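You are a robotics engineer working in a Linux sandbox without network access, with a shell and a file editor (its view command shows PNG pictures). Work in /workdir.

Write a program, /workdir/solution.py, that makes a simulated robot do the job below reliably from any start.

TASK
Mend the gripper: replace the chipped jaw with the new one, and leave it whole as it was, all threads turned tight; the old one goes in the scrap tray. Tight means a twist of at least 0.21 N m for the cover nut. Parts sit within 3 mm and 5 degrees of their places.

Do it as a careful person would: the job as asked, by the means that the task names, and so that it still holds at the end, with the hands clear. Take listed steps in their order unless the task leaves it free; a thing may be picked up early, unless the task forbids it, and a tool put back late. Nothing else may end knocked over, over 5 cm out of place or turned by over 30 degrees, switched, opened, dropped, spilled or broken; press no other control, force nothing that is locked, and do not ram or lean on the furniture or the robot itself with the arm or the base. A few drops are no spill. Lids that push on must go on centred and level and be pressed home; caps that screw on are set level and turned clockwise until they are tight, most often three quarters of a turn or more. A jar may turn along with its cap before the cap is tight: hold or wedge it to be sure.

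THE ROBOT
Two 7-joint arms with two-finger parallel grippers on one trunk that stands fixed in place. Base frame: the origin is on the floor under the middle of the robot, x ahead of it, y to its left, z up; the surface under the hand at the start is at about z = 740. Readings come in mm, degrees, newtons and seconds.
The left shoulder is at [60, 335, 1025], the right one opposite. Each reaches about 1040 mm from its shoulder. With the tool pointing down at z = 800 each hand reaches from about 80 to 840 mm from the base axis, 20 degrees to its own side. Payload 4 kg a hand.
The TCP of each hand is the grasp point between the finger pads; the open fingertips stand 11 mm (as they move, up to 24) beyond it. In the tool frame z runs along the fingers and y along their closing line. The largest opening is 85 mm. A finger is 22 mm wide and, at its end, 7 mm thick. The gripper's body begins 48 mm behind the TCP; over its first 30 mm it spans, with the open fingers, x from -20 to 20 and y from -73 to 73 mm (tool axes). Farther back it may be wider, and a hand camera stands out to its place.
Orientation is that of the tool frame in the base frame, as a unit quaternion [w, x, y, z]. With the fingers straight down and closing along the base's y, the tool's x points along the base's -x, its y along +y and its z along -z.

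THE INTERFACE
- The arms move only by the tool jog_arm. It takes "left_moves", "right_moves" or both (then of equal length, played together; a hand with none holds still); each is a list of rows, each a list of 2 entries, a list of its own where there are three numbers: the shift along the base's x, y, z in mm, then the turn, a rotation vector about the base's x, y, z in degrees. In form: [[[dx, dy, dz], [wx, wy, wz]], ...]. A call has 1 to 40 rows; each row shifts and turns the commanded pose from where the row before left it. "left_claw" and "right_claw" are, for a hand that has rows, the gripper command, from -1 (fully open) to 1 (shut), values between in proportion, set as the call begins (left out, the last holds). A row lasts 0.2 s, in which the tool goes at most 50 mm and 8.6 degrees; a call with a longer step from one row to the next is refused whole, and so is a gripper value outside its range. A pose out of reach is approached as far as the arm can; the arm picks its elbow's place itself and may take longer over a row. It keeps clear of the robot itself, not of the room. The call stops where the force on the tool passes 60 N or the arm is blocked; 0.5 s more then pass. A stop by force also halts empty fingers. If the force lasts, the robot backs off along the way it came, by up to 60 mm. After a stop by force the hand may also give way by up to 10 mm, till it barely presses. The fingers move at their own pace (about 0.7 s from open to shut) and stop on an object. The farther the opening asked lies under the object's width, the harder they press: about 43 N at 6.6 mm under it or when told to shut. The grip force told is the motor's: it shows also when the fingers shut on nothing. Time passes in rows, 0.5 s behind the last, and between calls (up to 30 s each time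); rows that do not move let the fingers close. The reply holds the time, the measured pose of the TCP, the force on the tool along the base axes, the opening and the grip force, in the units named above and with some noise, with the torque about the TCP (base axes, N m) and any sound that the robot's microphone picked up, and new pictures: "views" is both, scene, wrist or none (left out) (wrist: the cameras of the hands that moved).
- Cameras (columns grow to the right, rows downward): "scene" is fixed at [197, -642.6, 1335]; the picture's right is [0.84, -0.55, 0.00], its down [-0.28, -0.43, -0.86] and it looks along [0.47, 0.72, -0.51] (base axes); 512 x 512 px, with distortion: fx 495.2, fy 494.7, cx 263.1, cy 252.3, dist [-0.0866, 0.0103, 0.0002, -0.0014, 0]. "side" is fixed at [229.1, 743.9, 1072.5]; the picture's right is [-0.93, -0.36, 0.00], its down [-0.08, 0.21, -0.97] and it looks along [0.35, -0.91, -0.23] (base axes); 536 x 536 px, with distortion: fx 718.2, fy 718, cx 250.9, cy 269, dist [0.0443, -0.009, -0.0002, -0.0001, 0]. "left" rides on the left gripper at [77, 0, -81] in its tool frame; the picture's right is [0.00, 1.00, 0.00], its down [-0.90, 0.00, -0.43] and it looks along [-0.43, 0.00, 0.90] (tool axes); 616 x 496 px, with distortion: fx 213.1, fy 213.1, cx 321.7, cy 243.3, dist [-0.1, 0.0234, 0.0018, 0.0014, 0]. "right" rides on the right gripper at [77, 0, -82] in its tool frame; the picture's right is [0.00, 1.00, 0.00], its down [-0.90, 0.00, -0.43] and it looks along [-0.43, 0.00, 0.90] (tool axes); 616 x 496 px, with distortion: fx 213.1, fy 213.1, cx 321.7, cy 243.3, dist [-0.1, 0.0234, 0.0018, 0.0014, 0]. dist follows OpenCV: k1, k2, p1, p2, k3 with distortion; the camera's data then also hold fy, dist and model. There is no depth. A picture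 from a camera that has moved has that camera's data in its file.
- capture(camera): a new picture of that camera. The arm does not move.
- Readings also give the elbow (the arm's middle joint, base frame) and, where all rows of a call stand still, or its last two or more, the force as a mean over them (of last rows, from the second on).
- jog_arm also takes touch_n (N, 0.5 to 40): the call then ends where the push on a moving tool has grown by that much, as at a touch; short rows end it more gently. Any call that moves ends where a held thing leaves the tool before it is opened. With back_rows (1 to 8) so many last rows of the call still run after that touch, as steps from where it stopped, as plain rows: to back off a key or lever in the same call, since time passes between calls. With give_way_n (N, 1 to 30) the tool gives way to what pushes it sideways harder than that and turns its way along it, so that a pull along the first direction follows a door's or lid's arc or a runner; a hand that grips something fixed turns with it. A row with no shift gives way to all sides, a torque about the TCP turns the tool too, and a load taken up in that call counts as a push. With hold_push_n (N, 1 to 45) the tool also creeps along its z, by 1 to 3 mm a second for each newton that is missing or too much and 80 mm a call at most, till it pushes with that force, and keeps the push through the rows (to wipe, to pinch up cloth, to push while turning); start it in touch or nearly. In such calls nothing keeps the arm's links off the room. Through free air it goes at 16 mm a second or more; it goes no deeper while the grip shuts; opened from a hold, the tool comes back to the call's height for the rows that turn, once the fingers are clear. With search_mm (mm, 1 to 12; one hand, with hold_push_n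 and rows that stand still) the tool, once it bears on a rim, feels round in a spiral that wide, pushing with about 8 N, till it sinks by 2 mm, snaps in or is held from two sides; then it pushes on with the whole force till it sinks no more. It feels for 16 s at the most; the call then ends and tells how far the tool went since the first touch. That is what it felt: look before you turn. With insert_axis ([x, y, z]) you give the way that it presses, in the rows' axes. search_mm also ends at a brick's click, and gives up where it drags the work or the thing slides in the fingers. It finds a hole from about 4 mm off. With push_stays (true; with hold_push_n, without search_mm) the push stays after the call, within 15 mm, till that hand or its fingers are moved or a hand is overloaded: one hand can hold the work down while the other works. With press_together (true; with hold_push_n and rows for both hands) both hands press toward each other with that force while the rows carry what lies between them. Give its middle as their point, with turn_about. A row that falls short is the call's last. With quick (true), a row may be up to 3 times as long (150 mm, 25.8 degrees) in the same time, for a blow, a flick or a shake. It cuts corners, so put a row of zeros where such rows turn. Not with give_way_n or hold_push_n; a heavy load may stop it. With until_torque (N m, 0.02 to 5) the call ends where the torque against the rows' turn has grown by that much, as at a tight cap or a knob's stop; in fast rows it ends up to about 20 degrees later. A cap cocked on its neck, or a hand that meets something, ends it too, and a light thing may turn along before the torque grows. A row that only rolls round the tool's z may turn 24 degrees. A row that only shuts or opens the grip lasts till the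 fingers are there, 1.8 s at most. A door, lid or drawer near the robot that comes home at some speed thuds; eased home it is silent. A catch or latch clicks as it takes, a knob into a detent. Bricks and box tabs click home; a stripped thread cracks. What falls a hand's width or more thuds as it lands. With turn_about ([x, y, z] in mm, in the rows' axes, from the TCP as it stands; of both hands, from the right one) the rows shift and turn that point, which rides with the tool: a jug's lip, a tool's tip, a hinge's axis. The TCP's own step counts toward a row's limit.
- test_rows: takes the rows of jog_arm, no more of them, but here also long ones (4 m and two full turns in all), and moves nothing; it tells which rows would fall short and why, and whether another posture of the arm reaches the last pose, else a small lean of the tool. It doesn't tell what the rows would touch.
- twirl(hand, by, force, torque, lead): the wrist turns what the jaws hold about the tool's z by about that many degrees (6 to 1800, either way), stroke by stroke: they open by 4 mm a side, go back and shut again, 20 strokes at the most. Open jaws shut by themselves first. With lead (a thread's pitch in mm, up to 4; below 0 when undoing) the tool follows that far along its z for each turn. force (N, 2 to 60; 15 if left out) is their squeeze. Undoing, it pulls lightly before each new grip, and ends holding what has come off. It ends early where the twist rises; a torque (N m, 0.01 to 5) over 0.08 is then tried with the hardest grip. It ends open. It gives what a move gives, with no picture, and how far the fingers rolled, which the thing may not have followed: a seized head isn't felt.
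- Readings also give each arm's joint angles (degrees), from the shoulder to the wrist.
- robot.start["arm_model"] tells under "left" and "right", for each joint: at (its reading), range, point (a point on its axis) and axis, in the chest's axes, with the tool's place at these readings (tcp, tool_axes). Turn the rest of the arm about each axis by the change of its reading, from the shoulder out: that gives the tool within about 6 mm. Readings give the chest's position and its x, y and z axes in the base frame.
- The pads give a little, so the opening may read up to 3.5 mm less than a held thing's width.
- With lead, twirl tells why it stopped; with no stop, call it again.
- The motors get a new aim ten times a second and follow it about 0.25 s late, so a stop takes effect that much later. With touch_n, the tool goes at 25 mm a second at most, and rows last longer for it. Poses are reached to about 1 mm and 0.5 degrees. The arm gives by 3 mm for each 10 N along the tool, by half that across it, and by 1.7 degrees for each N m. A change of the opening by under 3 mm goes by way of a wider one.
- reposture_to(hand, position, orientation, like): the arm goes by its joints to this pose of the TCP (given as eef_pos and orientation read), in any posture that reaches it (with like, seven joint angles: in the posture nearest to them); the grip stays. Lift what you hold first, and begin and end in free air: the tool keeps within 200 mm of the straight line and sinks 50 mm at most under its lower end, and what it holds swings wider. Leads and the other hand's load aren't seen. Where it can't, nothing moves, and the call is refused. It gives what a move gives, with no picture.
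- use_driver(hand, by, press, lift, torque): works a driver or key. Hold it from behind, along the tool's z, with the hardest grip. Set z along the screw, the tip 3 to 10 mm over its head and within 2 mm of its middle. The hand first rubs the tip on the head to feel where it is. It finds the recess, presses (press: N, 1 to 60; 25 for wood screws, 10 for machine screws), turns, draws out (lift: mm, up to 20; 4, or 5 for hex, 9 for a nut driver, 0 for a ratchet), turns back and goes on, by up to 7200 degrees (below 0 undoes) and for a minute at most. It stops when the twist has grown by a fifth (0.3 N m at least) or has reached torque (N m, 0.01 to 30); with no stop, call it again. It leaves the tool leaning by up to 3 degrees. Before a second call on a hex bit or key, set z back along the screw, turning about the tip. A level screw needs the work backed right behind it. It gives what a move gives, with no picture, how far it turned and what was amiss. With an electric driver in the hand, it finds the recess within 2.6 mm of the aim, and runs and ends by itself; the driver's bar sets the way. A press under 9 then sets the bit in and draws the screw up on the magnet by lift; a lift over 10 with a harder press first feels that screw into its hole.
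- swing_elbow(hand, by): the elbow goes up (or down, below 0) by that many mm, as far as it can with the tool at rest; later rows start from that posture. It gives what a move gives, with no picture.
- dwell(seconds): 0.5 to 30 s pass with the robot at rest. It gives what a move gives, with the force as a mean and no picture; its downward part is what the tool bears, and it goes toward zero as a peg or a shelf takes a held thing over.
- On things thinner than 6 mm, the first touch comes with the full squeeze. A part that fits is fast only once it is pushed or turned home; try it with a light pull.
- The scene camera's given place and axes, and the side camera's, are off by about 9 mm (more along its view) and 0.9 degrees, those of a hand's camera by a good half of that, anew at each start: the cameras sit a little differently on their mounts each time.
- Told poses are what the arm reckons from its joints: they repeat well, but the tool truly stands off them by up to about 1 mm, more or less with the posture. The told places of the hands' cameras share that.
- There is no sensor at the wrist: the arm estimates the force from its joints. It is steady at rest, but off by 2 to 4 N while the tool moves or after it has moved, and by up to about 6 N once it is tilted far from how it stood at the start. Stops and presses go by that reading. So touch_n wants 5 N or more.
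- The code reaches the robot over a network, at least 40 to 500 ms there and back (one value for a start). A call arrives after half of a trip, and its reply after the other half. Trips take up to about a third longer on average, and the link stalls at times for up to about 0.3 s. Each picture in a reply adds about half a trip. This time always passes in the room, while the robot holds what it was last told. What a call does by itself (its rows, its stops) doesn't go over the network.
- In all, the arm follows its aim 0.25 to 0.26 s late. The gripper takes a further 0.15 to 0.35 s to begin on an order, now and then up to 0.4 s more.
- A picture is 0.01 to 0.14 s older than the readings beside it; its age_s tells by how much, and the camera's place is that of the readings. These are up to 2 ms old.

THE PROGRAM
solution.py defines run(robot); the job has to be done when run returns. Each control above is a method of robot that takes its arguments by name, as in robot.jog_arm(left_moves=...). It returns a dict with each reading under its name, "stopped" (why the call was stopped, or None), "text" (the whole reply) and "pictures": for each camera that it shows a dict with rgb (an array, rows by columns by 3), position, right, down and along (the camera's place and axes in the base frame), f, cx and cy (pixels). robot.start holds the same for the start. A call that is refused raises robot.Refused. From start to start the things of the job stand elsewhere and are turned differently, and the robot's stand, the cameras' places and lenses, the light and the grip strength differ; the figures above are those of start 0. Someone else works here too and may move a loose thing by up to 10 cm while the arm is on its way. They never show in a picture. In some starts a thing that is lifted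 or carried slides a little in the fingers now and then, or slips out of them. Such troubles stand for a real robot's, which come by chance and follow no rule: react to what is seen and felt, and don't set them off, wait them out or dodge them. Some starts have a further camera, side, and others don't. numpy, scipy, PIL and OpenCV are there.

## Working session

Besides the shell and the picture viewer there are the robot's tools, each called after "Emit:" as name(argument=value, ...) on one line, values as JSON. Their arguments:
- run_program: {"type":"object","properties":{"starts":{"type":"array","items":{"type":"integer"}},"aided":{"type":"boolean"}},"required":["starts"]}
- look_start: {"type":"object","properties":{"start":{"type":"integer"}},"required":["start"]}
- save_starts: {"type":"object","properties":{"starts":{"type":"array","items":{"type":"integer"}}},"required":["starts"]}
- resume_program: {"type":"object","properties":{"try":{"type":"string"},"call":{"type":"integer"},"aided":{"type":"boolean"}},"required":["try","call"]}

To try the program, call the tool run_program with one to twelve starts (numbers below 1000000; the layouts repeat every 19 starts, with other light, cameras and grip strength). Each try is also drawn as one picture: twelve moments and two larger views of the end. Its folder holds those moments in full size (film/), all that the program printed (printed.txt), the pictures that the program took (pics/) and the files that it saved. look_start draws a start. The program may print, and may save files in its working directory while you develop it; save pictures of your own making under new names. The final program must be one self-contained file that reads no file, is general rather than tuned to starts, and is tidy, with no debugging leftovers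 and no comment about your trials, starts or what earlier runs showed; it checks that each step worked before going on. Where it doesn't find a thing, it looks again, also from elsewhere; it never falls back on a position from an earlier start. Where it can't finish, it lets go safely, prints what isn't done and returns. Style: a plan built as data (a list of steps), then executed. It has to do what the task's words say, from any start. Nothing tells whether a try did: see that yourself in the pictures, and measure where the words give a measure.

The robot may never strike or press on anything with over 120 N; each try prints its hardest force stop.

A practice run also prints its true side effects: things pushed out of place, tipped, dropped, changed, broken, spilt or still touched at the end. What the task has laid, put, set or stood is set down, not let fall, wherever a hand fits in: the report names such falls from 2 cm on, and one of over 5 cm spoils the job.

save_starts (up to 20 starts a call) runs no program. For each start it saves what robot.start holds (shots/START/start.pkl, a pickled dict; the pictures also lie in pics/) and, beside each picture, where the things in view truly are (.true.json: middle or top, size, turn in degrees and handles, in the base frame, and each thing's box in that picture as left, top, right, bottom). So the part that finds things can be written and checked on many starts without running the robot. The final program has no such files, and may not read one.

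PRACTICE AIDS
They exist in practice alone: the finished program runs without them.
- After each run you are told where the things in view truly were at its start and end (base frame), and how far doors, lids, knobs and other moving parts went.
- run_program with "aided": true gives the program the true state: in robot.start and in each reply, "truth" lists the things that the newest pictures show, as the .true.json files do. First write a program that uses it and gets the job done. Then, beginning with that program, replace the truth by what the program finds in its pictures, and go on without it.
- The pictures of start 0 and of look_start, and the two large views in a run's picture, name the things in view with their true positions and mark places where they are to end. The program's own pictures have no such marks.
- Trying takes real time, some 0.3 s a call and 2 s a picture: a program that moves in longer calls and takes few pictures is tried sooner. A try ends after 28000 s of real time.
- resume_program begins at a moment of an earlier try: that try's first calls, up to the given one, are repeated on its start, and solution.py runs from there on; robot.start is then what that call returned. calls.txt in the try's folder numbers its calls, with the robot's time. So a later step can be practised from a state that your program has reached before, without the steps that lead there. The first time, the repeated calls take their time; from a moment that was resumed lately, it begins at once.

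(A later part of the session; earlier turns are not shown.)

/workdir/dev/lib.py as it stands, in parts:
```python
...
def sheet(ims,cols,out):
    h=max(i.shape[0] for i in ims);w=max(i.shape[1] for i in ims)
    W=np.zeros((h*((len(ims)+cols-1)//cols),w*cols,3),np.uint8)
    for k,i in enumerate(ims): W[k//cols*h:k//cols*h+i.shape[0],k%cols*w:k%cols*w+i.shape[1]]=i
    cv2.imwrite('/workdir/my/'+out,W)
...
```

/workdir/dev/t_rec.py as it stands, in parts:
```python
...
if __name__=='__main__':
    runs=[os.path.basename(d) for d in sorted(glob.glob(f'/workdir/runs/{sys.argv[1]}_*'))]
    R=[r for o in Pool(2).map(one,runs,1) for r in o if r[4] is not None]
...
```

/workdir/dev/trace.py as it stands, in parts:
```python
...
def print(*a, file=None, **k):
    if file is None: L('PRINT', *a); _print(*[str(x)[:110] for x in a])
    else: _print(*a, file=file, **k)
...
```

Emit:
run_program(starts=[100,101,102,103,104,105,106,107,108,109,110,111], aided=false)

```text
start 100: the program ran to its end; ended at 1249 s after 502 calls; force stops 0; side effects: none; picture: runs/022_start100/film.png
truly, at the start (base frame, mm): gripper jaw middle [690.0, -165.0, 829.0], turned 90.0 degrees; new jaw middle [585.0, -99.0, 777.0], turned 7.0 degrees; drive wedge middle [690.0, -200.0, 802.0], turned -90.0 degrees; gripper cover middle [690.0, -200.0, 824.0], turned -90.0 degrees; cover nut middle [646.0, -200.0, 830.0], turned -90.0 degrees; cover nut middle [734.0, -200.0, 830.0], turned -90.0 degrees; chipped jaw middle [690.0, -235.0, 829.0], turned -90.0 degrees; scrap top [710.0, 100.0, 744.0], turned -90.0 degrees; scrap tray middle [710.0, 100.0, 757.0], turned -90.0 degrees
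truly, at the end (base frame, mm): gripper jaw middle [690.0, -165.0, 829.0], turned 90.0 degrees; new jaw middle [690.0, -235.0, 829.0], turned -90.0 degrees; drive wedge middle [690.0, -200.0, 802.0], turned -90.0 degrees; gripper cover middle [689.0, -200.0, 824.0], turned -90.0 degrees; cover nut middle [646.0, -200.0, 830.0], turned -131.0 degrees; cover nut middle [734.0, -200.0, 830.0], turned -82.0 degrees; chipped jaw middle [709.0, 101.0, 781.0], turned -149.0 degrees; scrap top [710.0, 100.0, 744.0], turned -90.0 degrees
The gripper is mended.

start 101: the program ran to its end; ended at 1171 s after 498 calls; force stops 0; side effects: none; picture: runs/022_start101/film.png
truly, at the start (base frame, mm): gripper jaw middle [640.0, -15.0, 829.0], turned 90.0 degrees; new jaw middle [535.0, -290.0, 777.0], turned 98.0 degrees; gripper cover middle [640.0, -50.0, 824.0], turned -90.0 degrees; cover nut middle [596.0, -50.0, 830.0], turned -90.0 degrees; cover nut middle [684.0, -50.0, 830.0], turned -90.0 degrees; chipped jaw middle [640.0, -85.0, 829.0], turned -90.0 degrees; scrap top [660.0, 250.0, 744.0], turned -90.0 degrees; scrap tray middle [660.0, 250.0, 757.0], turned -90.0 degrees
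truly, at the end (base frame, mm): gripper jaw middle [640.0, -15.0, 829.0], turned 90.0 degrees; new jaw middle [640.0, -84.0, 829.0], turned -90.0 degrees; drive wedge middle [640.0, -50.0, 802.0], turned -90.0 degrees; gripper cover middle [640.0, -50.0, 824.0], turned -90.0 degrees; cover nut middle [596.0, -50.0, 830.0], turned -107.0 degrees; cover nut middle [684.0, -50.0, 830.0], turned -87.0 degrees; chipped jaw middle [649.0, 251.0, 781.0], turned -121.0 degrees; scrap top [660.0, 250.0, 744.0], turned -90.0 degrees
The gripper is mended.

start 102: the program ran to its end; ended at 1298 s after 502 calls; force stops 0; side effects: none; picture: runs/022_start102/film.png
truly, at the start (base frame, mm): gripper jaw middle [590.0, -165.0, 829.0], turned 90.0 degrees; new jaw middle [378.0, -314.0, 777.0], turned 108.0 degrees; gripper cover middle [590.0, -200.0, 824.0], turned -90.0 degrees; cover nut middle [546.0, -200.0, 830.0], turned -90.0 degrees; cover nut middle [634.0, -200.0, 830.0], turned -90.0 degrees; chipped jaw middle [590.0, -235.0, 829.0], turned -90.0 degrees; scrap top [610.0, 100.0, 744.0], turned -90.0 degrees; scrap tray middle [610.0, 100.0, 757.0], turned -90.0 degrees; leaflet middle [842.0, -122.0, 873.0], turned -85.0 degrees
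truly, at the end (base frame, mm): gripper jaw middle [590.0, -165.0, 829.0], turned 90.0 degrees; new jaw middle [590.0, -235.0, 829.0], turned -90.0 degrees; drive wedge middle [590.0, -200.0, 802.0], turned -90.0 degrees; gripper cover middle [589.0, -200.0, 824.0], turned -90.0 degrees; cover nut middle [546.0, -200.0, 830.0], turned -85.0 degrees; cover nut middle [634.0, -200.0, 830.0], turned -126.0 degrees; chipped jaw middle [596.0, 100.0, 781.0], turned -90.0 degrees; scrap top [610.0, 100.0, 744.0], turned -90.0 degrees
The gripper is mended.

start 103: the program ran to its end; ended at 1136 s after 503 calls; force stops 0; side effects: none; picture: runs/022_start103/film.png
truly, at the start (base frame, mm): gripper jaw middle [590.0, -15.0, 829.0], turned 90.0 degrees; new jaw middle [410.0, -67.0, 777.0], turned -50.0 degrees; gripper cover middle [590.0, -50.0, 824.0], turned -90.0 degrees; cover nut middle [546.0, -50.0, 830.0], turned -90.0 degrees; cover nut middle [634.0, -50.0, 830.0], turned -90.0 degrees; chipped jaw middle [590.0, -85.0, 829.0], turned -90.0 degrees; scrap top [610.0, 250.0, 744.0], turned -90.0 degrees; scrap tray middle [610.0, 250.0, 757.0], turned -90.0 degrees; leaflet middle [857.0, -180.0, 873.0], turned -82.0 degrees
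truly, at the end (base frame, mm): gripper jaw middle [590.0, -15.0, 829.0], turned 90.0 degrees; new jaw middle [590.0, -85.0, 829.0], turned -90.0 degrees; drive wedge middle [590.0, -50.0, 802.0], turned -90.0 degrees; gripper cover middle [590.0, -50.0, 824.0], turned -90.0 degrees; cover nut middle [546.0, -50.0, 830.0], turned -102.0 degrees; cover nut middle [634.0, -50.0, 830.0], turned -102.0 degrees; chipped jaw middle [599.0, 225.0, 781.0], turned -119.0 degrees; scrap top [610.0, 250.0, 744.0], turned -90.0 degrees
The gripper is mended.

start 104: the program ran to its end; ended at 1200 s after 502 calls; force stops 0; side effects: none; picture: runs/022_start104/film.png
truly, at the start (base frame, mm): gripper jaw middle [590.0, -115.0, 829.0], turned 90.0 degrees; new jaw middle [625.0, -392.0, 777.0], turned -9.0 degrees; gripper cover middle [590.0, -150.0, 824.0], turned -90.0 degrees; cover nut middle [546.0, -150.0, 830.0], turned -90.0 degrees; cover nut middle [634.0, -150.0, 830.0], turned -90.0 degrees; chipped jaw middle [590.0, -185.0, 829.0], turned -90.0 degrees; scrap top [610.0, 150.0, 744.0], turned -90.0 degrees; scrap tray middle [610.0, 150.0, 757.0], turned -90.0 degrees; leaflet middle [821.0, -205.0, 873.0], turned -91.0 degrees
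truly, at the end (base frame, mm): gripper jaw middle [590.0, -115.0, 829.0], turned 90.0 degrees; new jaw middle [590.0, -186.0, 829.0], turned -90.0 degrees; drive wedge middle [590.0, -150.0, 802.0], turned -90.0 degrees; gripper cover middle [590.0, -150.0, 824.0], turned -90.0 degrees; cover nut middle [546.0, -150.0, 830.0], turned -75.0 degrees; cover nut middle [634.0, -150.0, 830.0], turned -112.0 degrees; chipped jaw middle [610.0, 149.0, 781.0], turned -119.0 degrees; scrap top [610.0, 150.0, 744.0], turned -90.0 degrees; leaflet middle [821.0, -205.0, 873.0], turned -91.0 degrees
The gripper is mended.

start 105: the program ran to its end; ended at 1344 s after 526 calls; force stops 0; side effects: none; picture: runs/022_start105/film.png
truly, at the start (base frame, mm): gripper jaw middle [590.0, -65.0, 829.0], turned 90.0 degrees; new jaw middle [595.0, -343.0, 777.0], turned 87.0 degrees; drive wedge middle [590.0, -100.0, 802.0], turned -90.0 degrees; gripper cover middle [590.0, -100.0, 824.0], turned -90.0 degrees; cover nut middle [546.0, -100.0, 830.0], turned -90.0 degrees; cover nut middle [634.0, -100.0, 830.0], turned -90.0 degrees; chipped jaw middle [590.0, -135.0, 829.0], turned -90.0 degrees; scrap top [610.0, 200.0, 744.0], turned -90.0 degrees; scrap tray middle [610.0, 200.0, 757.0], turned -90.0 degrees
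truly, at the end (base frame, mm): gripper jaw middle [590.0, -65.0, 829.0], turned 90.0 degrees; new jaw middle [590.0, -134.0, 829.0], turned -90.0 degrees; drive wedge middle [590.0, -100.0, 802.0], turned -90.0 degrees; gripper cover middle [590.0, -100.0, 824.0], turned -91.0 degrees; cover nut middle [546.0, -100.0, 830.0], turned -82.0 degrees; cover nut middle [634.0, -100.0, 830.0], turned -79.0 degrees; chipped jaw middle [598.0, 175.0, 781.0], turned -119.0 degrees; scrap top [610.0, 200.0, 744.0], turned -90.0 degrees
Setback: the fingers did not get hold of the second nut.
The gripper is mended.

start 106: the program ran to its end; ended at 1246 s after 521 calls; force stops 0; side effects: none; picture: runs/022_start106/film.png
truly, at the start (base frame, mm): gripper jaw middle [640.0, -165.0, 829.0], turned 90.0 degrees; new jaw middle [577.0, -412.0, 777.0], turned 138.0 degrees; drive wedge middle [640.0, -200.0, 802.0], turned -90.0 degrees; gripper cover middle [640.0, -200.0, 824.0], turned -90.0 degrees; cover nut middle [596.0, -200.0, 830.0], turned -90.0 degrees; cover nut middle [684.0, -200.0, 830.0], turned -90.0 degrees; chipped jaw middle [640.0, -235.0, 829.0], turned -90.0 degrees; scrap top [660.0, 100.0, 744.0], turned -90.0 degrees; scrap tray middle [660.0, 100.0, 757.0], turned -90.0 degrees
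truly, at the end (base frame, mm): gripper jaw middle [640.0, -165.0, 829.0], turned 90.0 degrees; new jaw middle [640.0, -234.0, 829.0], turned -90.0 degrees; drive wedge middle [640.0, -200.0, 802.0], turned -90.0 degrees; gripper cover middle [640.0, -200.0, 824.0], turned -90.0 degrees; cover nut middle [596.0, -200.0, 830.0], turned -115.0 degrees; cover nut middle [684.0, -200.0, 830.0], turned -110.0 degrees; chipped jaw middle [660.0, 101.0, 781.0], turned -149.0 degrees; scrap top [660.0, 100.0, 744.0], turned -90.0 degrees
The gripper is mended.

start 107: the program ran to its end; ended at 1159 s after 516 calls; force stops 0; side effects: none; picture: runs/022_start107/film.png
truly, at the start (base frame, mm): gripper jaw middle [590.0, -65.0, 829.0], turned 90.0 degrees; new jaw middle [725.0, -26.0, 777.0], turned 96.0 degrees; gripper cover middle [590.0, -100.0, 824.0], turned -90.0 degrees; cover nut middle [546.0, -100.0, 830.0], turned -90.0 degrees; cover nut middle [634.0, -100.0, 830.0], turned -90.0 degrees; chipped jaw middle [590.0, -135.0, 829.0], turned -90.0 degrees; scrap top [610.0, 200.0, 744.0], turned -90.0 degrees; scrap tray middle [610.0, 200.0, 757.0], turned -90.0 degrees
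truly, at the end (base frame, mm): gripper jaw middle [590.0, -65.0, 829.0], turned 90.0 degrees; new jaw middle [590.0, -134.0, 829.0], turned -90.0 degrees; drive wedge middle [590.0, -100.0, 802.0], turned -90.0 degrees; gripper cover middle [590.0, -100.0, 824.0], turned -90.0 degrees; cover nut middle [546.0, -100.0, 830.0], turned -102.0 degrees; cover nut middle [634.0, -100.0, 830.0], turned -96.0 degrees; chipped jaw middle [599.0, 175.0, 781.0], turned -119.0 degrees; scrap top [610.0, 200.0, 744.0], turned -90.0 degrees
The gripper is mended.

start 108: the program ran to its end; ended at 1168 s after 505 calls; force stops 0; side effects: none; picture: runs/022_start108/film.png
truly, at the start (base frame, mm): gripper jaw middle [590.0, -15.0, 829.0], turned 90.0 degrees; new jaw middle [489.0, -208.0, 777.0], turned 10.0 degrees; drive wedge middle [590.0, -50.0, 802.0], turned -90.0 degrees; gripper cover middle [590.0, -50.0, 824.0], turned -90.0 degrees; cover nut middle [546.0, -50.0, 830.0], turned -90.0 degrees; cover nut middle [634.0, -50.0, 830.0], turned -90.0 degrees; chipped jaw middle [590.0, -85.0, 829.0], turned -90.0 degrees; scrap top [610.0, 250.0, 744.0], turned -90.0 degrees; scrap tray middle [610.0, 250.0, 757.0], turned -90.0 degrees
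truly, at the end (base frame, mm): gripper jaw middle [590.0, -15.0, 829.0], turned 90.0 degrees; new jaw middle [590.0, -84.0, 829.0], turned -89.0 degrees; drive wedge middle [590.0, -50.0, 802.0], turned -89.0 degrees; gripper cover middle [589.0, -50.0, 824.0], turned -90.0 degrees; cover nut middle [546.0, -50.0, 830.0], turned -106.0 degrees; cover nut middle [634.0, -50.0, 830.0], turned -111.0 degrees; chipped jaw middle [598.0, 225.0, 781.0], turned -120.0 degrees; scrap top [610.0, 250.0, 744.0], turned -90.0 degrees
The gripper is mended.

start 109: the program ran to its end; ended at 1263 s after 520 calls; force stops 0; side effects: none; picture: runs/022_start109/film.png
truly, at the start (base frame, mm): gripper jaw middle [590.0, -165.0, 829.0], turned 90.0 degrees; new jaw middle [626.0, -405.0, 777.0], turned -29.0 degrees; gripper cover middle [590.0, -200.0, 824.0], turned -90.0 degrees; cover nut middle [546.0, -200.0, 830.0], turned -90.0 degrees; cover nut middle [634.0, -200.0, 830.0], turned -90.0 degrees; chipped jaw middle [590.0, -235.0, 829.0], turned -90.0 degrees; scrap top [610.0, 100.0, 744.0], turned -90.0 degrees; scrap tray middle [610.0, 100.0, 757.0], turned -90.0 degrees
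truly, at the end (base frame, mm): gripper jaw middle [590.0, -165.0, 829.0], turned 90.0 degrees; new jaw middle [590.0, -235.0, 829.0], turned -90.0 degrees; drive wedge middle [590.0, -200.0, 802.0], turned -90.0 degrees; gripper cover middle [589.0, -200.0, 824.0], turned -90.0 degrees; cover nut middle [546.0, -200.0, 830.0], turned 93.0 degrees; cover nut middle [634.0, -200.0, 830.0], turned -116.0 degrees; chipped jaw middle [597.0, 100.0, 781.0], turned -89.0 degrees; scrap top [610.0, 100.0, 744.0], turned -90.0 degrees
Setback: the first nut slipped out of the fingers.
The gripper is mended.

start 110: the program ran to its end; ended at 1366 s after 502 calls; force stops 0; side effects: none; picture: runs/022_start110/film.png
truly, at the start (base frame, mm): gripper jaw middle [640.0, -15.0, 829.0], turned 90.0 degrees; new jaw middle [643.0, -282.0, 777.0], turned -57.0 degrees; gripper cover middle [640.0, -50.0, 824.0], turned -90.0 degrees; cover nut middle [596.0, -50.0, 830.0], turned -90.0 degrees; cover nut middle [684.0, -50.0, 830.0], turned -90.0 degrees; chipped jaw middle [640.0, -85.0, 829.0], turned -90.0 degrees; scrap top [660.0, 250.0, 744.0], turned -90.0 degrees; scrap tray middle [660.0, 250.0, 757.0], turned -90.0 degrees
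truly, at the end (base frame, mm): gripper jaw middle [640.0, -15.0, 829.0], turned 90.0 degrees; new jaw middle [640.0, -85.0, 829.0], turned -90.0 degrees; drive wedge middle [640.0, -50.0, 802.0], turned -89.0 degrees; gripper cover middle [639.0, -50.0, 824.0], turned -90.0 degrees; cover nut middle [596.0, -50.0, 830.0], turned -112.0 degrees; cover nut middle [684.0, -50.0, 830.0], turned -99.0 degrees; chipped jaw middle [649.0, 250.0, 781.0], turned -120.0 degrees; scrap top [660.0, 250.0, 744.0], turned -90.0 degrees
The gripper is mended.

start 111: the program ran to its end; ended at 1193 s after 524 calls; force stops 0; side effects: none; picture: runs/022_start111/film.png
truly, at the start (base frame, mm): gripper jaw middle [590.0, -15.0, 829.0], turned 90.0 degrees; new jaw middle [533.0, -239.0, 777.0], turned -45.0 degrees; drive wedge middle [590.0, -50.0, 802.0], turned -90.0 degrees; gripper cover middle [590.0, -50.0, 824.0], turned -90.0 degrees; cover nut middle [546.0, -50.0, 830.0], turned -90.0 degrees; cover nut middle [634.0, -50.0, 830.0], turned -90.0 degrees; chipped jaw middle [590.0, -85.0, 829.0], turned -90.0 degrees; scrap top [610.0, 250.0, 744.0], turned -90.0 degrees; scrap tray middle [610.0, 250.0, 757.0], turned -90.0 degrees
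truly, at the end (base frame, mm): gripper jaw middle [590.0, -15.0, 829.0], turned 90.0 degrees; new jaw middle [590.0, -85.0, 829.0], turned -90.0 degrees; drive wedge middle [590.0, -50.0, 802.0], turned -90.0 degrees; gripper cover middle [590.0, -50.0, 824.0], turned -90.0 degrees; cover nut middle [546.0, -50.0, 830.0], turned -86.0 degrees; cover nut middle [634.0, -50.0, 830.0], turned -100.0 degrees; chipped jaw middle [599.0, 226.0, 781.0], turned -120.0 degrees; scrap top [610.0, 250.0, 744.0], turned -90.0 degrees
Setback: the fingers did not get hold of the first nut.
The gripper is mended.
```

```bash
cd /workdir; ls runs/022_start105; head -5 runs/022_start105/calls.txt | cut -c1-200; for d in runs/022_*; do echo $d $(grep -c twirl $d/calls.txt) $(grep -c -i -E "thud|crack" $d/calls.txt); done; grep twirl runs/022_start105/calls.txt | cut -c1-300
```

```text
calls.txt
film
film.png
pics
printed.txt
solution.py
1 2.9 s jog_arm
2 5.7 s jog_arm
3 6.0 s capture
4 8.2 s jog_arm
5 8.5 s capture
runs/022_start100 2 0
runs/022_start101 2 0
runs/022_start102 2 0
runs/022_start103 2 0
runs/022_start104 2 0
runs/022_start105 2 0
runs/022_start106 2 0
runs/022_start107 2 0
runs/022_start108 3 0
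runs/022_start109 2 0
runs/022_start110 2 0
runs/022_start111 2 0
439 1112.1 s twirl
512 1303.5 s twirl
```

View /workdir/runs/022_start105/film.png

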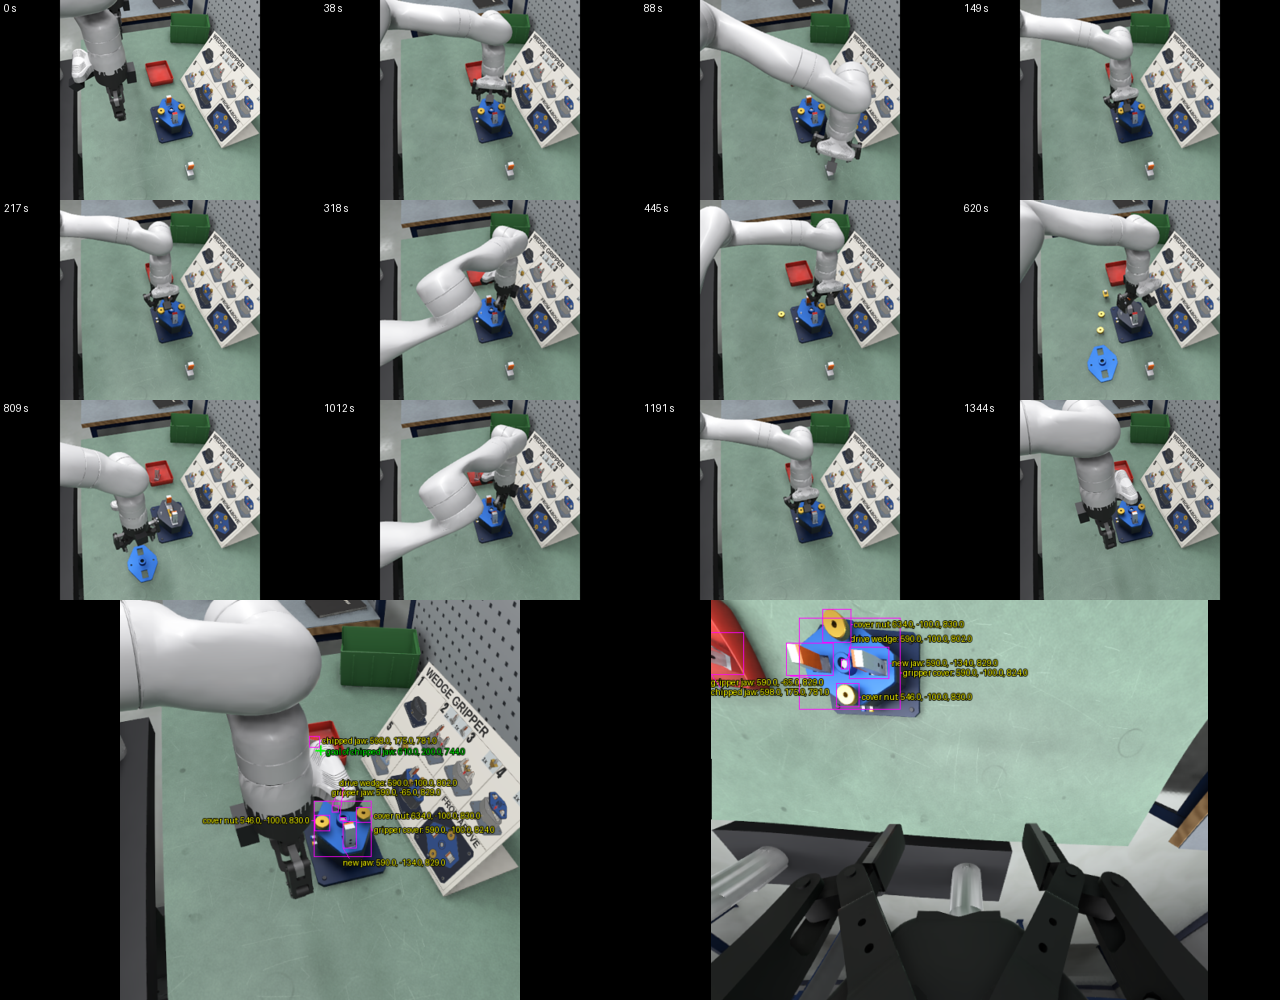

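```bash
cd /workdir && for s in 101 105 111 109 108 107; do echo "== $s"; awk '$4!="jog_arm"{printf "%s%s ", $1, substr($4,1,2)}' runs/022_start$s/calls.txt | sed 's/ca / /g'; echo; done; grep -l "did not get hold" runs/*/log.txt; awk 'NF>4' runs/022_start105/calls.txt | head -5
```

```text
== 101
3 5 7 9 11 13 15 17 19 21 23 24te 26 89 92 98 100 102 104 105te 107 170 173 179 181 183 185 186te 188 193 196 202 204 206 208 209te 211 216 219 225 227 229 231 233 235 236te 238 243 246 252 254 256 258 260 262 264 266 267te 269 274 277 284 286 288 290 291te 293 298 301 307 309 311 313 314te 316 321 324 330 332 334 336 338 340 342 343te 345 350 353 406tw 409 411 413 415 416te 418 423 426 484tw 487 489 491 493 495 497 
== 105
3 5 7 9 11 13 15 17 19 21 23 25 27 29 31 33 35 36te 38 101 104 110 112 114 116 117te 119 182 185 191 193 195 197 198te 200 205 208 214 216 218 220 221te 223 228 231 237 239 241 243 245 247 248te 250 255 258 264 266 268 270 272 274 276 278 279te 281 286 289 295 297 299 301 302te 304 309 312 318 320 322 324 325te 327 332 335 341 343 345 347 349 351 353 354te 356 361 363 365 367 369 370te 372 377 380 439tw 442 444 446 448 449te 451 456 459 512tw 515 517 519 521 523 525 
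== 111
3 5 7 9 11 13 15 17 19 21 23 24te 26 89 92 98 100 102 104 105te 107 170 173 179 181 183 185 186te 188 193 196 202 204 206 208 209te 211 216 219 225 227 229 231 233 235 236te 238 243 246 252 254 256 258 260 262 264 266 267te 269 274 277 283 285 287 289 290te 292 297 300 306 308 310 312 313te 315 320 323 329 331 333 335 337 339 341 342te 344 349 352 410tw 413 415 417 419 420te 422 427 429 431 433 435 437 439 441 442te 444 449 452 510tw 513 515 517 519 521 523 
== 109
4 6 8 10 12 14 16 18 20 22 24 25te 27 90 93 96 98 99te 101 106 110 116 118 120 122 123te 125 188 191 197 199 201 203 204te 206 211 214 220 222 224 226 227te 229 234 237 243 245 247 249 251 253 254te 256 261 264 270 272 274 276 278 280 282 284 285te 287 292 295 301 303 305 307 308te 310 315 318 324 326 328 330 331te 333 338 341 347 349 351 353 355 357 359 360te 362 367 370 428tw 431 433 435 437 438te 440 445 448 506tw 509 511 513 515 517 519 
== 108
3 5 7 9 11 13 15 17 19 21 23 24te 26 89 92 98 100 102 104 105te 107 170 173 179 181 183 185 186te 188 193 196 202 204 206 208 209te 211 216 219 225 227 229 231 233 235 236te 238 243 246 252 254 256 258 260 262 264 266 267te 269 274 277 283 285 287 289 290te 292 297 300 306 308 310 312 313te 315 320 323 329 331 333 335 337 339 341 342te 344 349 352 410tw 413 415 417 419 420te 422 427 430 488tw 491tw 494 496 498 500 502 504 
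== 107
3 5 7 9 11 13 15 17 19 21 23 24te 26 89 92 98 100 102 104 105te 107 170 173 179 181 183 185 186te 188 193 196 202 204 206 208 209te 211 216 219 225 227 229 231 233 235 236te 238 243 246 252 254 256 258 260 262 264 266 267te 269 274 277 283 285 286te 288 293 296 302 304 306 308 309te 311 316 319 325 327 329 331 332te 334 339 342 348 350 352 354 356 358 360 361te 363 368 371 424tw 427 429 431 433 434te 436 441 444 502tw 505 507 509 511 513 515 
runs/011_start15/log.txt
runs/012_start7/log.txt
runs/017_start25/log.txt
```

```bash
cd /workdir && python - <<'E'
import glob, cv2, numpy as np
rows = []
for s, calls in ((105, (353, 356, 361, 369)), (111, (419, 422, 427, 441)), (109, (90, 93, 96, 98))):
    d = f'runs/022_start{s}'
    caps = [int(l.split()[0]) for l in open(d + '/calls.txt') if 'capture' in l]
    pics = [p for p in sorted(glob.glob(d + '/pics/*_right.png')) if '/000_' not in p]
    print(len(caps), len(pics))
    row = []
    for c in calls:
        im = cv2.resize(cv2.imread(pics[caps.index(c)]), None, fx=0.6, fy=0.6, interpolation=cv2.INTER_AREA)
        cv2.putText(im, f'{s}: {c}', (5, 18), 0, 0.6, (0, 255, 255), 2); row.append(im)
    rows.append(np.hstack(row))
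cv2.imwrite('my/setbacks022.png', np.vstack(rows))
E
```

```text
104 104
101 101
97 97
```

View /workdir/my/setbacks022.png

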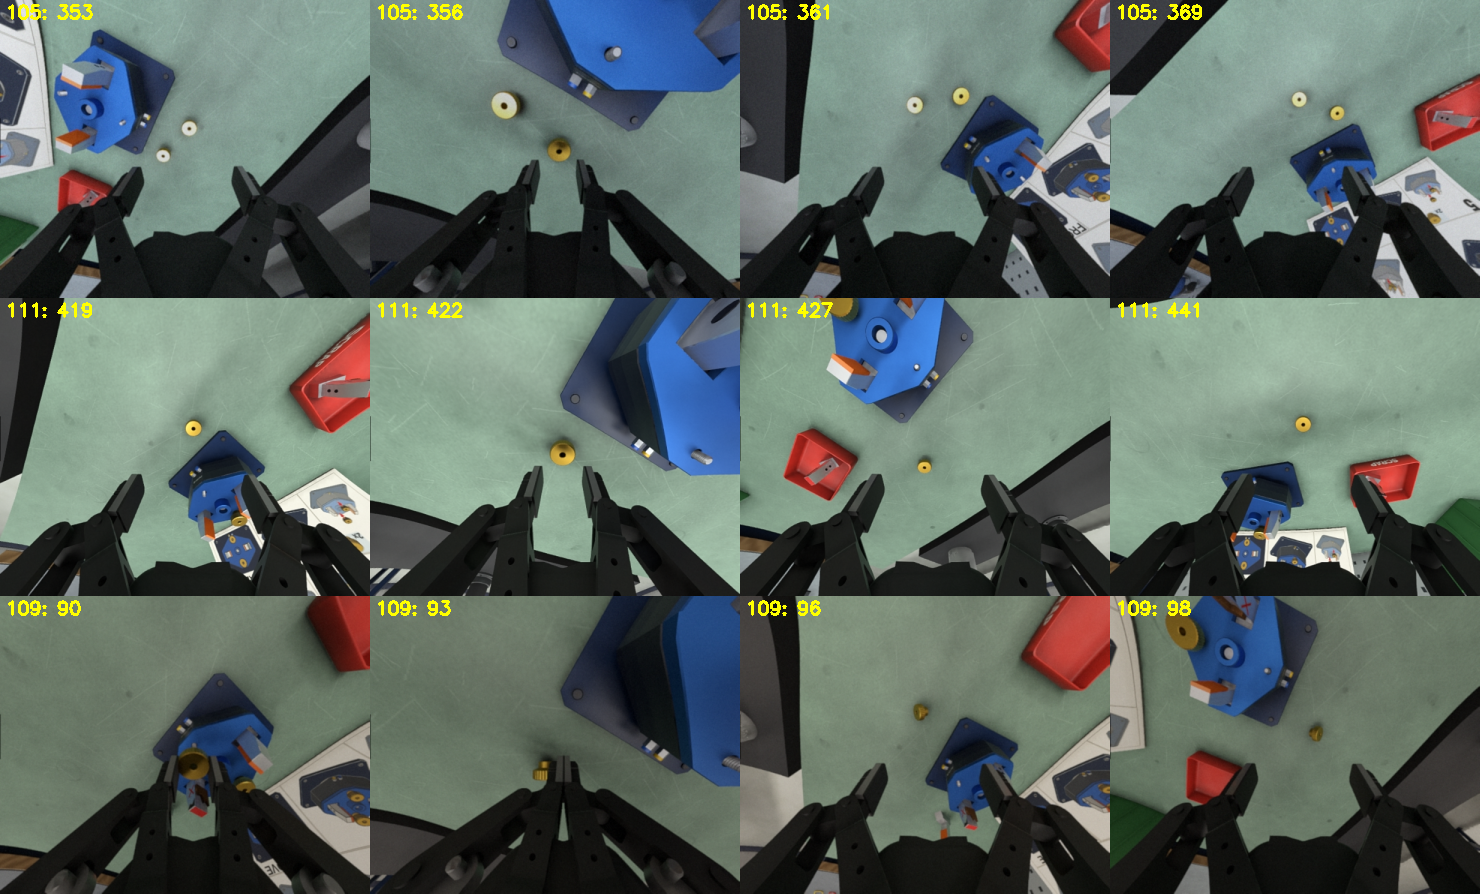

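Emit:
run_program(starts=[112,113,114,115,116,117,118,119,120,121,122,123], aided=false)

```text
start 112: the program ran to its end; ended at 1314 s after 531 calls; force stops 0; side effects: none; picture: runs/023_start112/film.png
truly, at the start (base frame, mm): gripper jaw middle [590.0, -15.0, 829.0], turned 90.0 degrees; new jaw middle [546.0, 93.0, 777.0], turned 50.0 degrees; drive wedge middle [590.0, -50.0, 802.0], turned -90.0 degrees; gripper cover middle [590.0, -50.0, 824.0], turned -90.0 degrees; cover nut middle [546.0, -50.0, 830.0], turned -90.0 degrees; cover nut middle [634.0, -50.0, 830.0], turned -90.0 degrees; chipped jaw middle [590.0, -85.0, 829.0], turned -90.0 degrees; scrap top [610.0, 250.0, 744.0], turned -90.0 degrees; scrap tray middle [610.0, 250.0, 757.0], turned -90.0 degrees
truly, at the end (base frame, mm): gripper jaw middle [590.0, -15.0, 829.0], turned 90.0 degrees; new jaw middle [590.0, -86.0, 829.0], turned -89.0 degrees; drive wedge middle [590.0, -50.0, 802.0], turned -91.0 degrees; gripper cover middle [590.0, -50.0, 824.0], turned -89.0 degrees; cover nut middle [546.0, -50.0, 830.0], turned -106.0 degrees; cover nut middle [634.0, -50.0, 830.0], turned -111.0 degrees; chipped jaw middle [598.0, 228.0, 781.0], turned -119.0 degrees; scrap top [610.0, 250.0, 744.0], turned -90.0 degrees
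Setback: the wedge slipped out of the fingers.
Setback: the arm stopped on its way (stopped in row 10 (right hand): the held thing left the tool; the commanded pose is now the measured one).
The gripper is mended.

start 113: the program ran to its end; ended at 1158 s after 509 calls; force stops 0; side effects: none; picture: runs/023_start113/film.png
truly, at the start (base frame, mm): gripper jaw middle [590.0, -65.0, 829.0], turned 90.0 degrees; new jaw middle [426.0, -308.0, 777.0], turned -110.0 degrees; gripper cover middle [590.0, -100.0, 824.0], turned -90.0 degrees; cover nut middle [546.0, -100.0, 830.0], turned -90.0 degrees; cover nut middle [634.0, -100.0, 830.0], turned -90.0 degrees; chipped jaw middle [590.0, -135.0, 829.0], turned -90.0 degrees; scrap top [610.0, 200.0, 744.0], turned -90.0 degrees; scrap tray middle [610.0, 200.0, 757.0], turned -90.0 degrees
truly, at the end (base frame, mm): gripper jaw middle [590.0, -65.0, 829.0], turned 90.0 degrees; new jaw middle [590.0, -134.0, 829.0], turned -90.0 degrees; drive wedge middle [590.0, -100.0, 802.0], turned -90.0 degrees; gripper cover middle [591.0, -100.0, 824.0], turned -90.0 degrees; cover nut middle [546.0, -100.0, 830.0], turned -79.0 degrees; cover nut middle [634.0, -100.0, 830.0], turned -75.0 degrees; chipped jaw middle [599.0, 176.0, 781.0], turned -120.0 degrees; scrap top [610.0, 200.0, 744.0], turned -90.0 degrees
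Setback: the arm stopped on its way (stopped in row 10 (right hand): the held thing left the tool; the commanded pose is now the measured one).
The gripper is mended.

start 114: the program ran to its end; ended at 1377 s after 520 calls; force stops 0; side effects: none; picture: runs/023_start114/film.png
truly, at the start (base frame, mm): gripper jaw middle [590.0, -65.0, 829.0], turned 90.0 degrees; new jaw middle [728.0, -86.0, 777.0], turned 87.0 degrees; drive wedge middle [590.0, -100.0, 802.0], turned -90.0 degrees; gripper cover middle [590.0, -100.0, 824.0], turned -90.0 degrees; cover nut middle [546.0, -100.0, 830.0], turned -90.0 degrees; cover nut middle [634.0, -100.0, 830.0], turned -90.0 degrees; chipped jaw middle [590.0, -135.0, 829.0], turned -90.0 degrees; scrap top [610.0, 200.0, 744.0], turned -90.0 degrees; scrap tray middle [610.0, 200.0, 757.0], turned -90.0 degrees
truly, at the end (base frame, mm): gripper jaw middle [590.0, -65.0, 829.0], turned 90.0 degrees; new jaw middle [590.0, -136.0, 829.0], turned -90.0 degrees; drive wedge middle [590.0, -100.0, 802.0], turned -90.0 degrees; gripper cover middle [590.0, -100.0, 824.0], turned -90.0 degrees; cover nut middle [546.0, -100.0, 830.0], turned -85.0 degrees; cover nut middle [634.0, -100.0, 830.0], turned -83.0 degrees; chipped jaw middle [598.0, 178.0, 781.0], turned -118.0 degrees; scrap top [610.0, 200.0, 744.0], turned -90.0 degrees
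Setback: the second nut is no longer where it was.
The gripper is mended.

start 115: the program ran to its end; ended at 1137 s after 490 calls; force stops 0; side effects: none; picture: runs/023_start115/film.png
truly, at the start (base frame, mm): gripper jaw middle [590.0, -65.0, 829.0], turned 90.0 degrees; new jaw middle [468.0, -182.0, 777.0], turned 83.0 degrees; gripper cover middle [590.0, -100.0, 824.0], turned -90.0 degrees; cover nut middle [546.0, -100.0, 830.0], turned -90.0 degrees; cover nut middle [634.0, -100.0, 830.0], turned -90.0 degrees; chipped jaw middle [590.0, -135.0, 829.0], turned -90.0 degrees; scrap top [610.0, 200.0, 744.0], turned -90.0 degrees; scrap tray middle [610.0, 200.0, 757.0], turned -90.0 degrees
truly, at the end (base frame, mm): gripper jaw middle [590.0, -65.0, 829.0], turned 90.0 degrees; new jaw middle [590.0, -135.0, 829.0], turned -90.0 degrees; drive wedge middle [590.0, -100.0, 802.0], turned -90.0 degrees; gripper cover middle [591.0, -100.0, 824.0], turned -90.0 degrees; cover nut middle [546.0, -100.0, 830.0], turned -104.0 degrees; cover nut middle [634.0, -100.0, 830.0], turned -90.0 degrees; chipped jaw middle [598.0, 175.0, 781.0], turned -120.0 degrees; scrap top [610.0, 200.0, 744.0], turned -90.0 degrees
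Setback: the cover slipped out of the fingers.
The gripper is mended.

start 116: the program ran to its end; ended at 1377 s after 579 calls; force stops 0; side effects: none; picture: runs/023_start116/film.png
truly, at the start (base frame, mm): gripper jaw middle [590.0, -65.0, 829.0], turned 90.0 degrees; new jaw middle [727.0, -76.0, 777.0], turned -92.0 degrees; gripper cover middle [590.0, -100.0, 824.0], turned -90.0 degrees; cover nut middle [546.0, -100.0, 830.0], turned -90.0 degrees; cover nut middle [634.0, -100.0, 830.0], turned -90.0 degrees; chipped jaw middle [590.0, -135.0, 829.0], turned -90.0 degrees; scrap top [610.0, 200.0, 744.0], turned -90.0 degrees; scrap tray middle [610.0, 200.0, 757.0], turned -90.0 degrees
truly, at the end (base frame, mm): gripper jaw middle [590.0, -65.0, 829.0], turned 90.0 degrees; new jaw middle [590.0, -135.0, 829.0], turned -90.0 degrees; drive wedge middle [590.0, -100.0, 802.0], turned -92.0 degrees; gripper cover middle [590.0, -100.0, 824.0], turned -90.0 degrees; cover nut middle [546.0, -100.0, 830.0], turned -105.0 degrees; cover nut middle [634.0, -100.0, 830.0], turned -106.0 degrees; chipped jaw middle [598.0, 174.0, 781.0], turned -121.0 degrees; scrap top [610.0, 200.0, 744.0], turned -90.0 degrees
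Setback: the arm stopped on its way (stopped in row 7 (right hand): the held thing left the tool; the commanded pose is now the measured one).
Setback: the second nut is no longer where it was.
The gripper is mended.

start 117: the program ran to its end; ended at 1162 s after 502 calls; force stops 0; side effects: none; picture: runs/023_start117/film.png
truly, at the start (base frame, mm): gripper jaw middle [590.0, -15.0, 829.0], turned 90.0 degrees; new jaw middle [621.0, -222.0, 777.0], turned 33.0 degrees; drive wedge middle [590.0, -50.0, 802.0], turned -90.0 degrees; gripper cover middle [590.0, -50.0, 824.0], turned -90.0 degrees; cover nut middle [546.0, -50.0, 830.0], turned -90.0 degrees; cover nut middle [634.0, -50.0, 830.0], turned -90.0 degrees; chipped jaw middle [590.0, -85.0, 829.0], turned -90.0 degrees; scrap top [610.0, 250.0, 744.0], turned -90.0 degrees; scrap tray middle [610.0, 250.0, 757.0], turned -90.0 degrees; leaflet middle [866.0, -38.0, 873.0], turned -87.0 degrees
truly, at the end (base frame, mm): gripper jaw middle [590.0, -15.0, 829.0], turned 90.0 degrees; new jaw middle [590.0, -86.0, 829.0], turned -90.0 degrees; drive wedge middle [590.0, -50.0, 802.0], turned -89.0 degrees; gripper cover middle [590.0, -50.0, 824.0], turned -90.0 degrees; cover nut middle [546.0, -50.0, 830.0], turned -108.0 degrees; cover nut middle [634.0, -50.0, 830.0], turned -100.0 degrees; chipped jaw middle [598.0, 226.0, 781.0], turned -120.0 degrees; scrap top [610.0, 250.0, 744.0], turned -90.0 degrees
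The gripper is mended.

start 118: the program ran to its end; ended at 1227 s after 502 calls; force stops 0; side effects: none; picture: runs/023_start118/film.png
truly, at the start (base frame, mm): gripper jaw middle [590.0, -15.0, 829.0], turned 90.0 degrees; new jaw middle [550.0, -406.0, 777.0], turned 89.0 degrees; gripper cover middle [590.0, -50.0, 824.0], turned -90.0 degrees; cover nut middle [546.0, -50.0, 830.0], turned -90.0 degrees; cover nut middle [634.0, -50.0, 830.0], turned -90.0 degrees; chipped jaw middle [590.0, -85.0, 829.0], turned -90.0 degrees; scrap top [610.0, 250.0, 744.0], turned -90.0 degrees; scrap tray middle [610.0, 250.0, 757.0], turned -90.0 degrees
truly, at the end (base frame, mm): gripper jaw middle [590.0, -15.0, 829.0], turned 90.0 degrees; new jaw middle [590.0, -84.0, 829.0], turned -90.0 degrees; drive wedge middle [590.0, -50.0, 802.0], turned -90.0 degrees; gripper cover middle [589.0, -50.0, 824.0], turned -91.0 degrees; cover nut middle [546.0, -50.0, 830.0], turned -117.0 degrees; cover nut middle [634.0, -50.0, 830.0], turned -104.0 degrees; chipped jaw middle [599.0, 226.0, 781.0], turned -119.0 degrees; scrap top [610.0, 250.0, 744.0], turned -90.0 degrees
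The gripper is mended.

start 119: the program ran to its end; ended at 1464 s after 571 calls; force stops 0; side effects: gr scrap was pushed out of place; picture: runs/023_start119/film.png
truly, at the start (base frame, mm): gripper jaw middle [690.0, -165.0, 829.0], turned 90.0 degrees; new jaw middle [585.0, -99.0, 777.0], turned 7.0 degrees; gripper cover middle [690.0, -200.0, 824.0], turned -90.0 degrees; cover nut middle [646.0, -200.0, 830.0], turned -90.0 degrees; cover nut middle [734.0, -200.0, 830.0], turned -90.0 degrees; chipped jaw middle [690.0, -235.0, 829.0], turned -90.0 degrees; scrap top [710.0, 100.0, 744.0], turned -90.0 degrees; scrap tray middle [710.0, 100.0, 757.0], turned -90.0 degrees
truly, at the end (base frame, mm): gripper jaw middle [690.0, -165.0, 829.0], turned 90.0 degrees; new jaw middle [690.0, -236.0, 829.0], turned -90.0 degrees; drive wedge middle [690.0, -200.0, 802.0], turned -90.0 degrees; gripper cover middle [691.0, -201.0, 824.0], turned -90.0 degrees; cover nut middle [646.0, -200.0, 830.0], turned -110.0 degrees; cover nut middle [734.0, -200.0, 830.0], turned -124.0 degrees; chipped jaw middle [705.0, 163.0, 781.0], turned 164.0 degrees; scrap top [704.0, 164.0, 744.0], turned -73.0 degrees
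Setback: the cover slipped out of the fingers.
Setback: the arm stopped on its way (stopped in row 13 (right hand): the held thing left the tool; the commanded pose is now the measured one).
Setback: the fingers did not get hold of the chipped jaw.
The gripper is mended.

start 120: the program ran to its end; ended at 1235 s after 492 calls; force stops 0; side effects: none; picture: runs/023_start120/film.png
truly, at the start (base frame, mm): gripper jaw middle [640.0, -15.0, 829.0], turned 90.0 degrees; new jaw middle [535.0, -290.0, 777.0], turned 98.0 degrees; gripper cover middle [640.0, -50.0, 824.0], turned -90.0 degrees; cover nut middle [596.0, -50.0, 830.0], turned -90.0 degrees; cover nut middle [684.0, -50.0, 830.0], turned -90.0 degrees; chipped jaw middle [640.0, -85.0, 829.0], turned -90.0 degrees; scrap top [660.0, 250.0, 744.0], turned -90.0 degrees; scrap tray middle [660.0, 250.0, 757.0], turned -90.0 degrees
truly, at the end (base frame, mm): gripper jaw middle [640.0, -15.0, 829.0], turned 90.0 degrees; new jaw middle [640.0, -86.0, 829.0], turned -90.0 degrees; drive wedge middle [640.0, -50.0, 802.0], turned -90.0 degrees; gripper cover middle [640.0, -50.0, 824.0], turned -90.0 degrees; cover nut middle [596.0, -50.0, 830.0], turned -103.0 degrees; cover nut middle [684.0, -50.0, 830.0], turned -80.0 degrees; chipped jaw middle [650.0, 251.0, 781.0], turned -119.0 degrees; scrap top [660.0, 250.0, 744.0], turned -90.0 degrees
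The gripper is mended.

start 121: the program ran to its end; ended at 1155 s after 498 calls; force stops 0; side effects: none; picture: runs/023_start121/film.png
truly, at the start (base frame, mm): gripper jaw middle [590.0, -165.0, 829.0], turned 90.0 degrees; new jaw middle [379.0, -314.0, 777.0], turned 108.0 degrees; drive wedge middle [590.0, -200.0, 802.0], turned -90.0 degrees; gripper cover middle [590.0, -200.0, 824.0], turned -90.0 degrees; cover nut middle [546.0, -200.0, 830.0], turned -90.0 degrees; cover nut middle [634.0, -200.0, 830.0], turned -90.0 degrees; chipped jaw middle [590.0, -235.0, 829.0], turned -90.0 degrees; scrap top [610.0, 100.0, 744.0], turned -90.0 degrees; scrap tray middle [610.0, 100.0, 757.0], turned -90.0 degrees; leaflet middle [842.0, -122.0, 873.0], turned -85.0 degrees
truly, at the end (base frame, mm): gripper jaw middle [590.0, -165.0, 829.0], turned 90.0 degrees; new jaw middle [590.0, -235.0, 829.0], turned -90.0 degrees; drive wedge middle [590.0, -200.0, 802.0], turned -90.0 degrees; gripper cover middle [590.0, -200.0, 824.0], turned -90.0 degrees; cover nut middle [546.0, -200.0, 830.0], turned -73.0 degrees; cover nut middle [634.0, -200.0, 830.0], turned -113.0 degrees; chipped jaw middle [597.0, 98.0, 781.0], turned -90.0 degrees; scrap top [610.0, 100.0, 744.0], turned -90.0 degrees
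The gripper is mended.

start 122: the program ran to its end; ended at 1147 s after 497 calls; force stops 0; side effects: none; picture: runs/023_start122/film.png
truly, at the start (base frame, mm): gripper jaw middle [590.0, -15.0, 829.0], turned 90.0 degrees; new jaw middle [410.0, -67.0, 777.0], turned -50.0 degrees; drive wedge middle [590.0, -50.0, 802.0], turned -90.0 degrees; gripper cover middle [590.0, -50.0, 824.0], turned -90.0 degrees; cover nut middle [546.0, -50.0, 830.0], turned -90.0 degrees; cover nut middle [634.0, -50.0, 830.0], turned -90.0 degrees; chipped jaw middle [590.0, -85.0, 829.0], turned -90.0 degrees; scrap top [610.0, 250.0, 744.0], turned -90.0 degrees; scrap tray middle [610.0, 250.0, 757.0], turned -90.0 degrees; leaflet middle [857.0, -180.0, 873.0], turned -82.0 degrees
truly, at the end (base frame, mm): gripper jaw middle [590.0, -15.0, 829.0], turned 90.0 degrees; new jaw middle [590.0, -84.0, 829.0], turned -90.0 degrees; drive wedge middle [590.0, -50.0, 802.0], turned -90.0 degrees; gripper cover middle [589.0, -50.0, 824.0], turned -90.0 degrees; cover nut middle [546.0, -50.0, 830.0], turned -104.0 degrees; cover nut middle [634.0, -50.0, 830.0], turned -100.0 degrees; chipped jaw middle [599.0, 226.0, 781.0], turned -120.0 degrees; scrap top [610.0, 250.0, 744.0], turned -90.0 degrees
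The gripper is mended.

start 123: the program ran to its end; ended at 1192 s after 503 calls; force stops 0; side effects: none; picture: runs/023_start123/film.png
truly, at the start (base frame, mm): gripper jaw middle [590.0, -115.0, 829.0], turned 90.0 degrees; new jaw middle [625.0, -392.0, 777.0], turned -9.0 degrees; gripper cover middle [590.0, -150.0, 824.0], turned -90.0 degrees; cover nut middle [546.0, -150.0, 830.0], turned -90.0 degrees; cover nut middle [634.0, -150.0, 830.0], turned -90.0 degrees; chipped jaw middle [590.0, -185.0, 829.0], turned -90.0 degrees; scrap top [610.0, 150.0, 744.0], turned -90.0 degrees; scrap tray middle [610.0, 150.0, 757.0], turned -90.0 degrees
truly, at the end (base frame, mm): gripper jaw middle [590.0, -115.0, 829.0], turned 90.0 degrees; new jaw middle [590.0, -185.0, 829.0], turned -91.0 degrees; drive wedge middle [590.0, -150.0, 802.0], turned -90.0 degrees; gripper cover middle [589.0, -150.0, 824.0], turned -90.0 degrees; cover nut middle [546.0, -150.0, 830.0], turned -115.0 degrees; cover nut middle [634.0, -150.0, 830.0], turned -116.0 degrees; chipped jaw middle [610.0, 149.0, 781.0], turned -120.0 degrees; scrap top [610.0, 150.0, 744.0], turned -90.0 degrees; leaflet middle [821.0, -205.0, 873.0], turned -91.0 degrees
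The gripper is mended.
```

```bash
cd /workdir; awk '$4!="jog_arm" && $1>200 && $1<380{printf "%s%s ", $1, substr($4,1,2)}' runs/023_start119/calls.txt | sed 's/ca / /g'; cat > dev/sheet.py <<'E'
# usage: sheet.py RUN out call call ...
import glob, sys, cv2, numpy as np
d = f'/workdir/runs/{sys.argv[1]}'
caps = [int(l.split()[0]) for l in open(d + '/calls.txt') if 'capture' in l]
pics = [p for p in sorted(glob.glob(d + '/pics/*_right.png')) if '/000_' not in p]
ims = []
for c in map(int, sys.argv[3:]):
    im = cv2.resize(cv2.imread(pics[caps.index(c)]), None, fx=0.6, fy=0.6, interpolation=cv2.INTER_AREA)
    cv2.putText(im, str(c), (5, 18), 0, 0.6, (0, 255, 255), 2); ims.append(im)
ims += [ims[0] * 0] * (-len(ims) % 4)
cv2.imwrite(f'/workdir/my/{sys.argv[2]}.png', np.vstack([np.hstack(ims[i:i + 4]) for i in range(0, len(ims), 4)]))
E
```

```text
202 204 205te 207 212 215 221 223 225 227 229 231 232te 234 239 243 245 247 249 251 253 255 257 259 261 263 265 267 268te 270 275 277 279 281 282te 284 289 292 298 300 302 304 305te 307 312 315 321 323 325 327 329 331 333 335 336te 338 343 346 352 354 356 358 359te 361 366 369 375 377 379 
```

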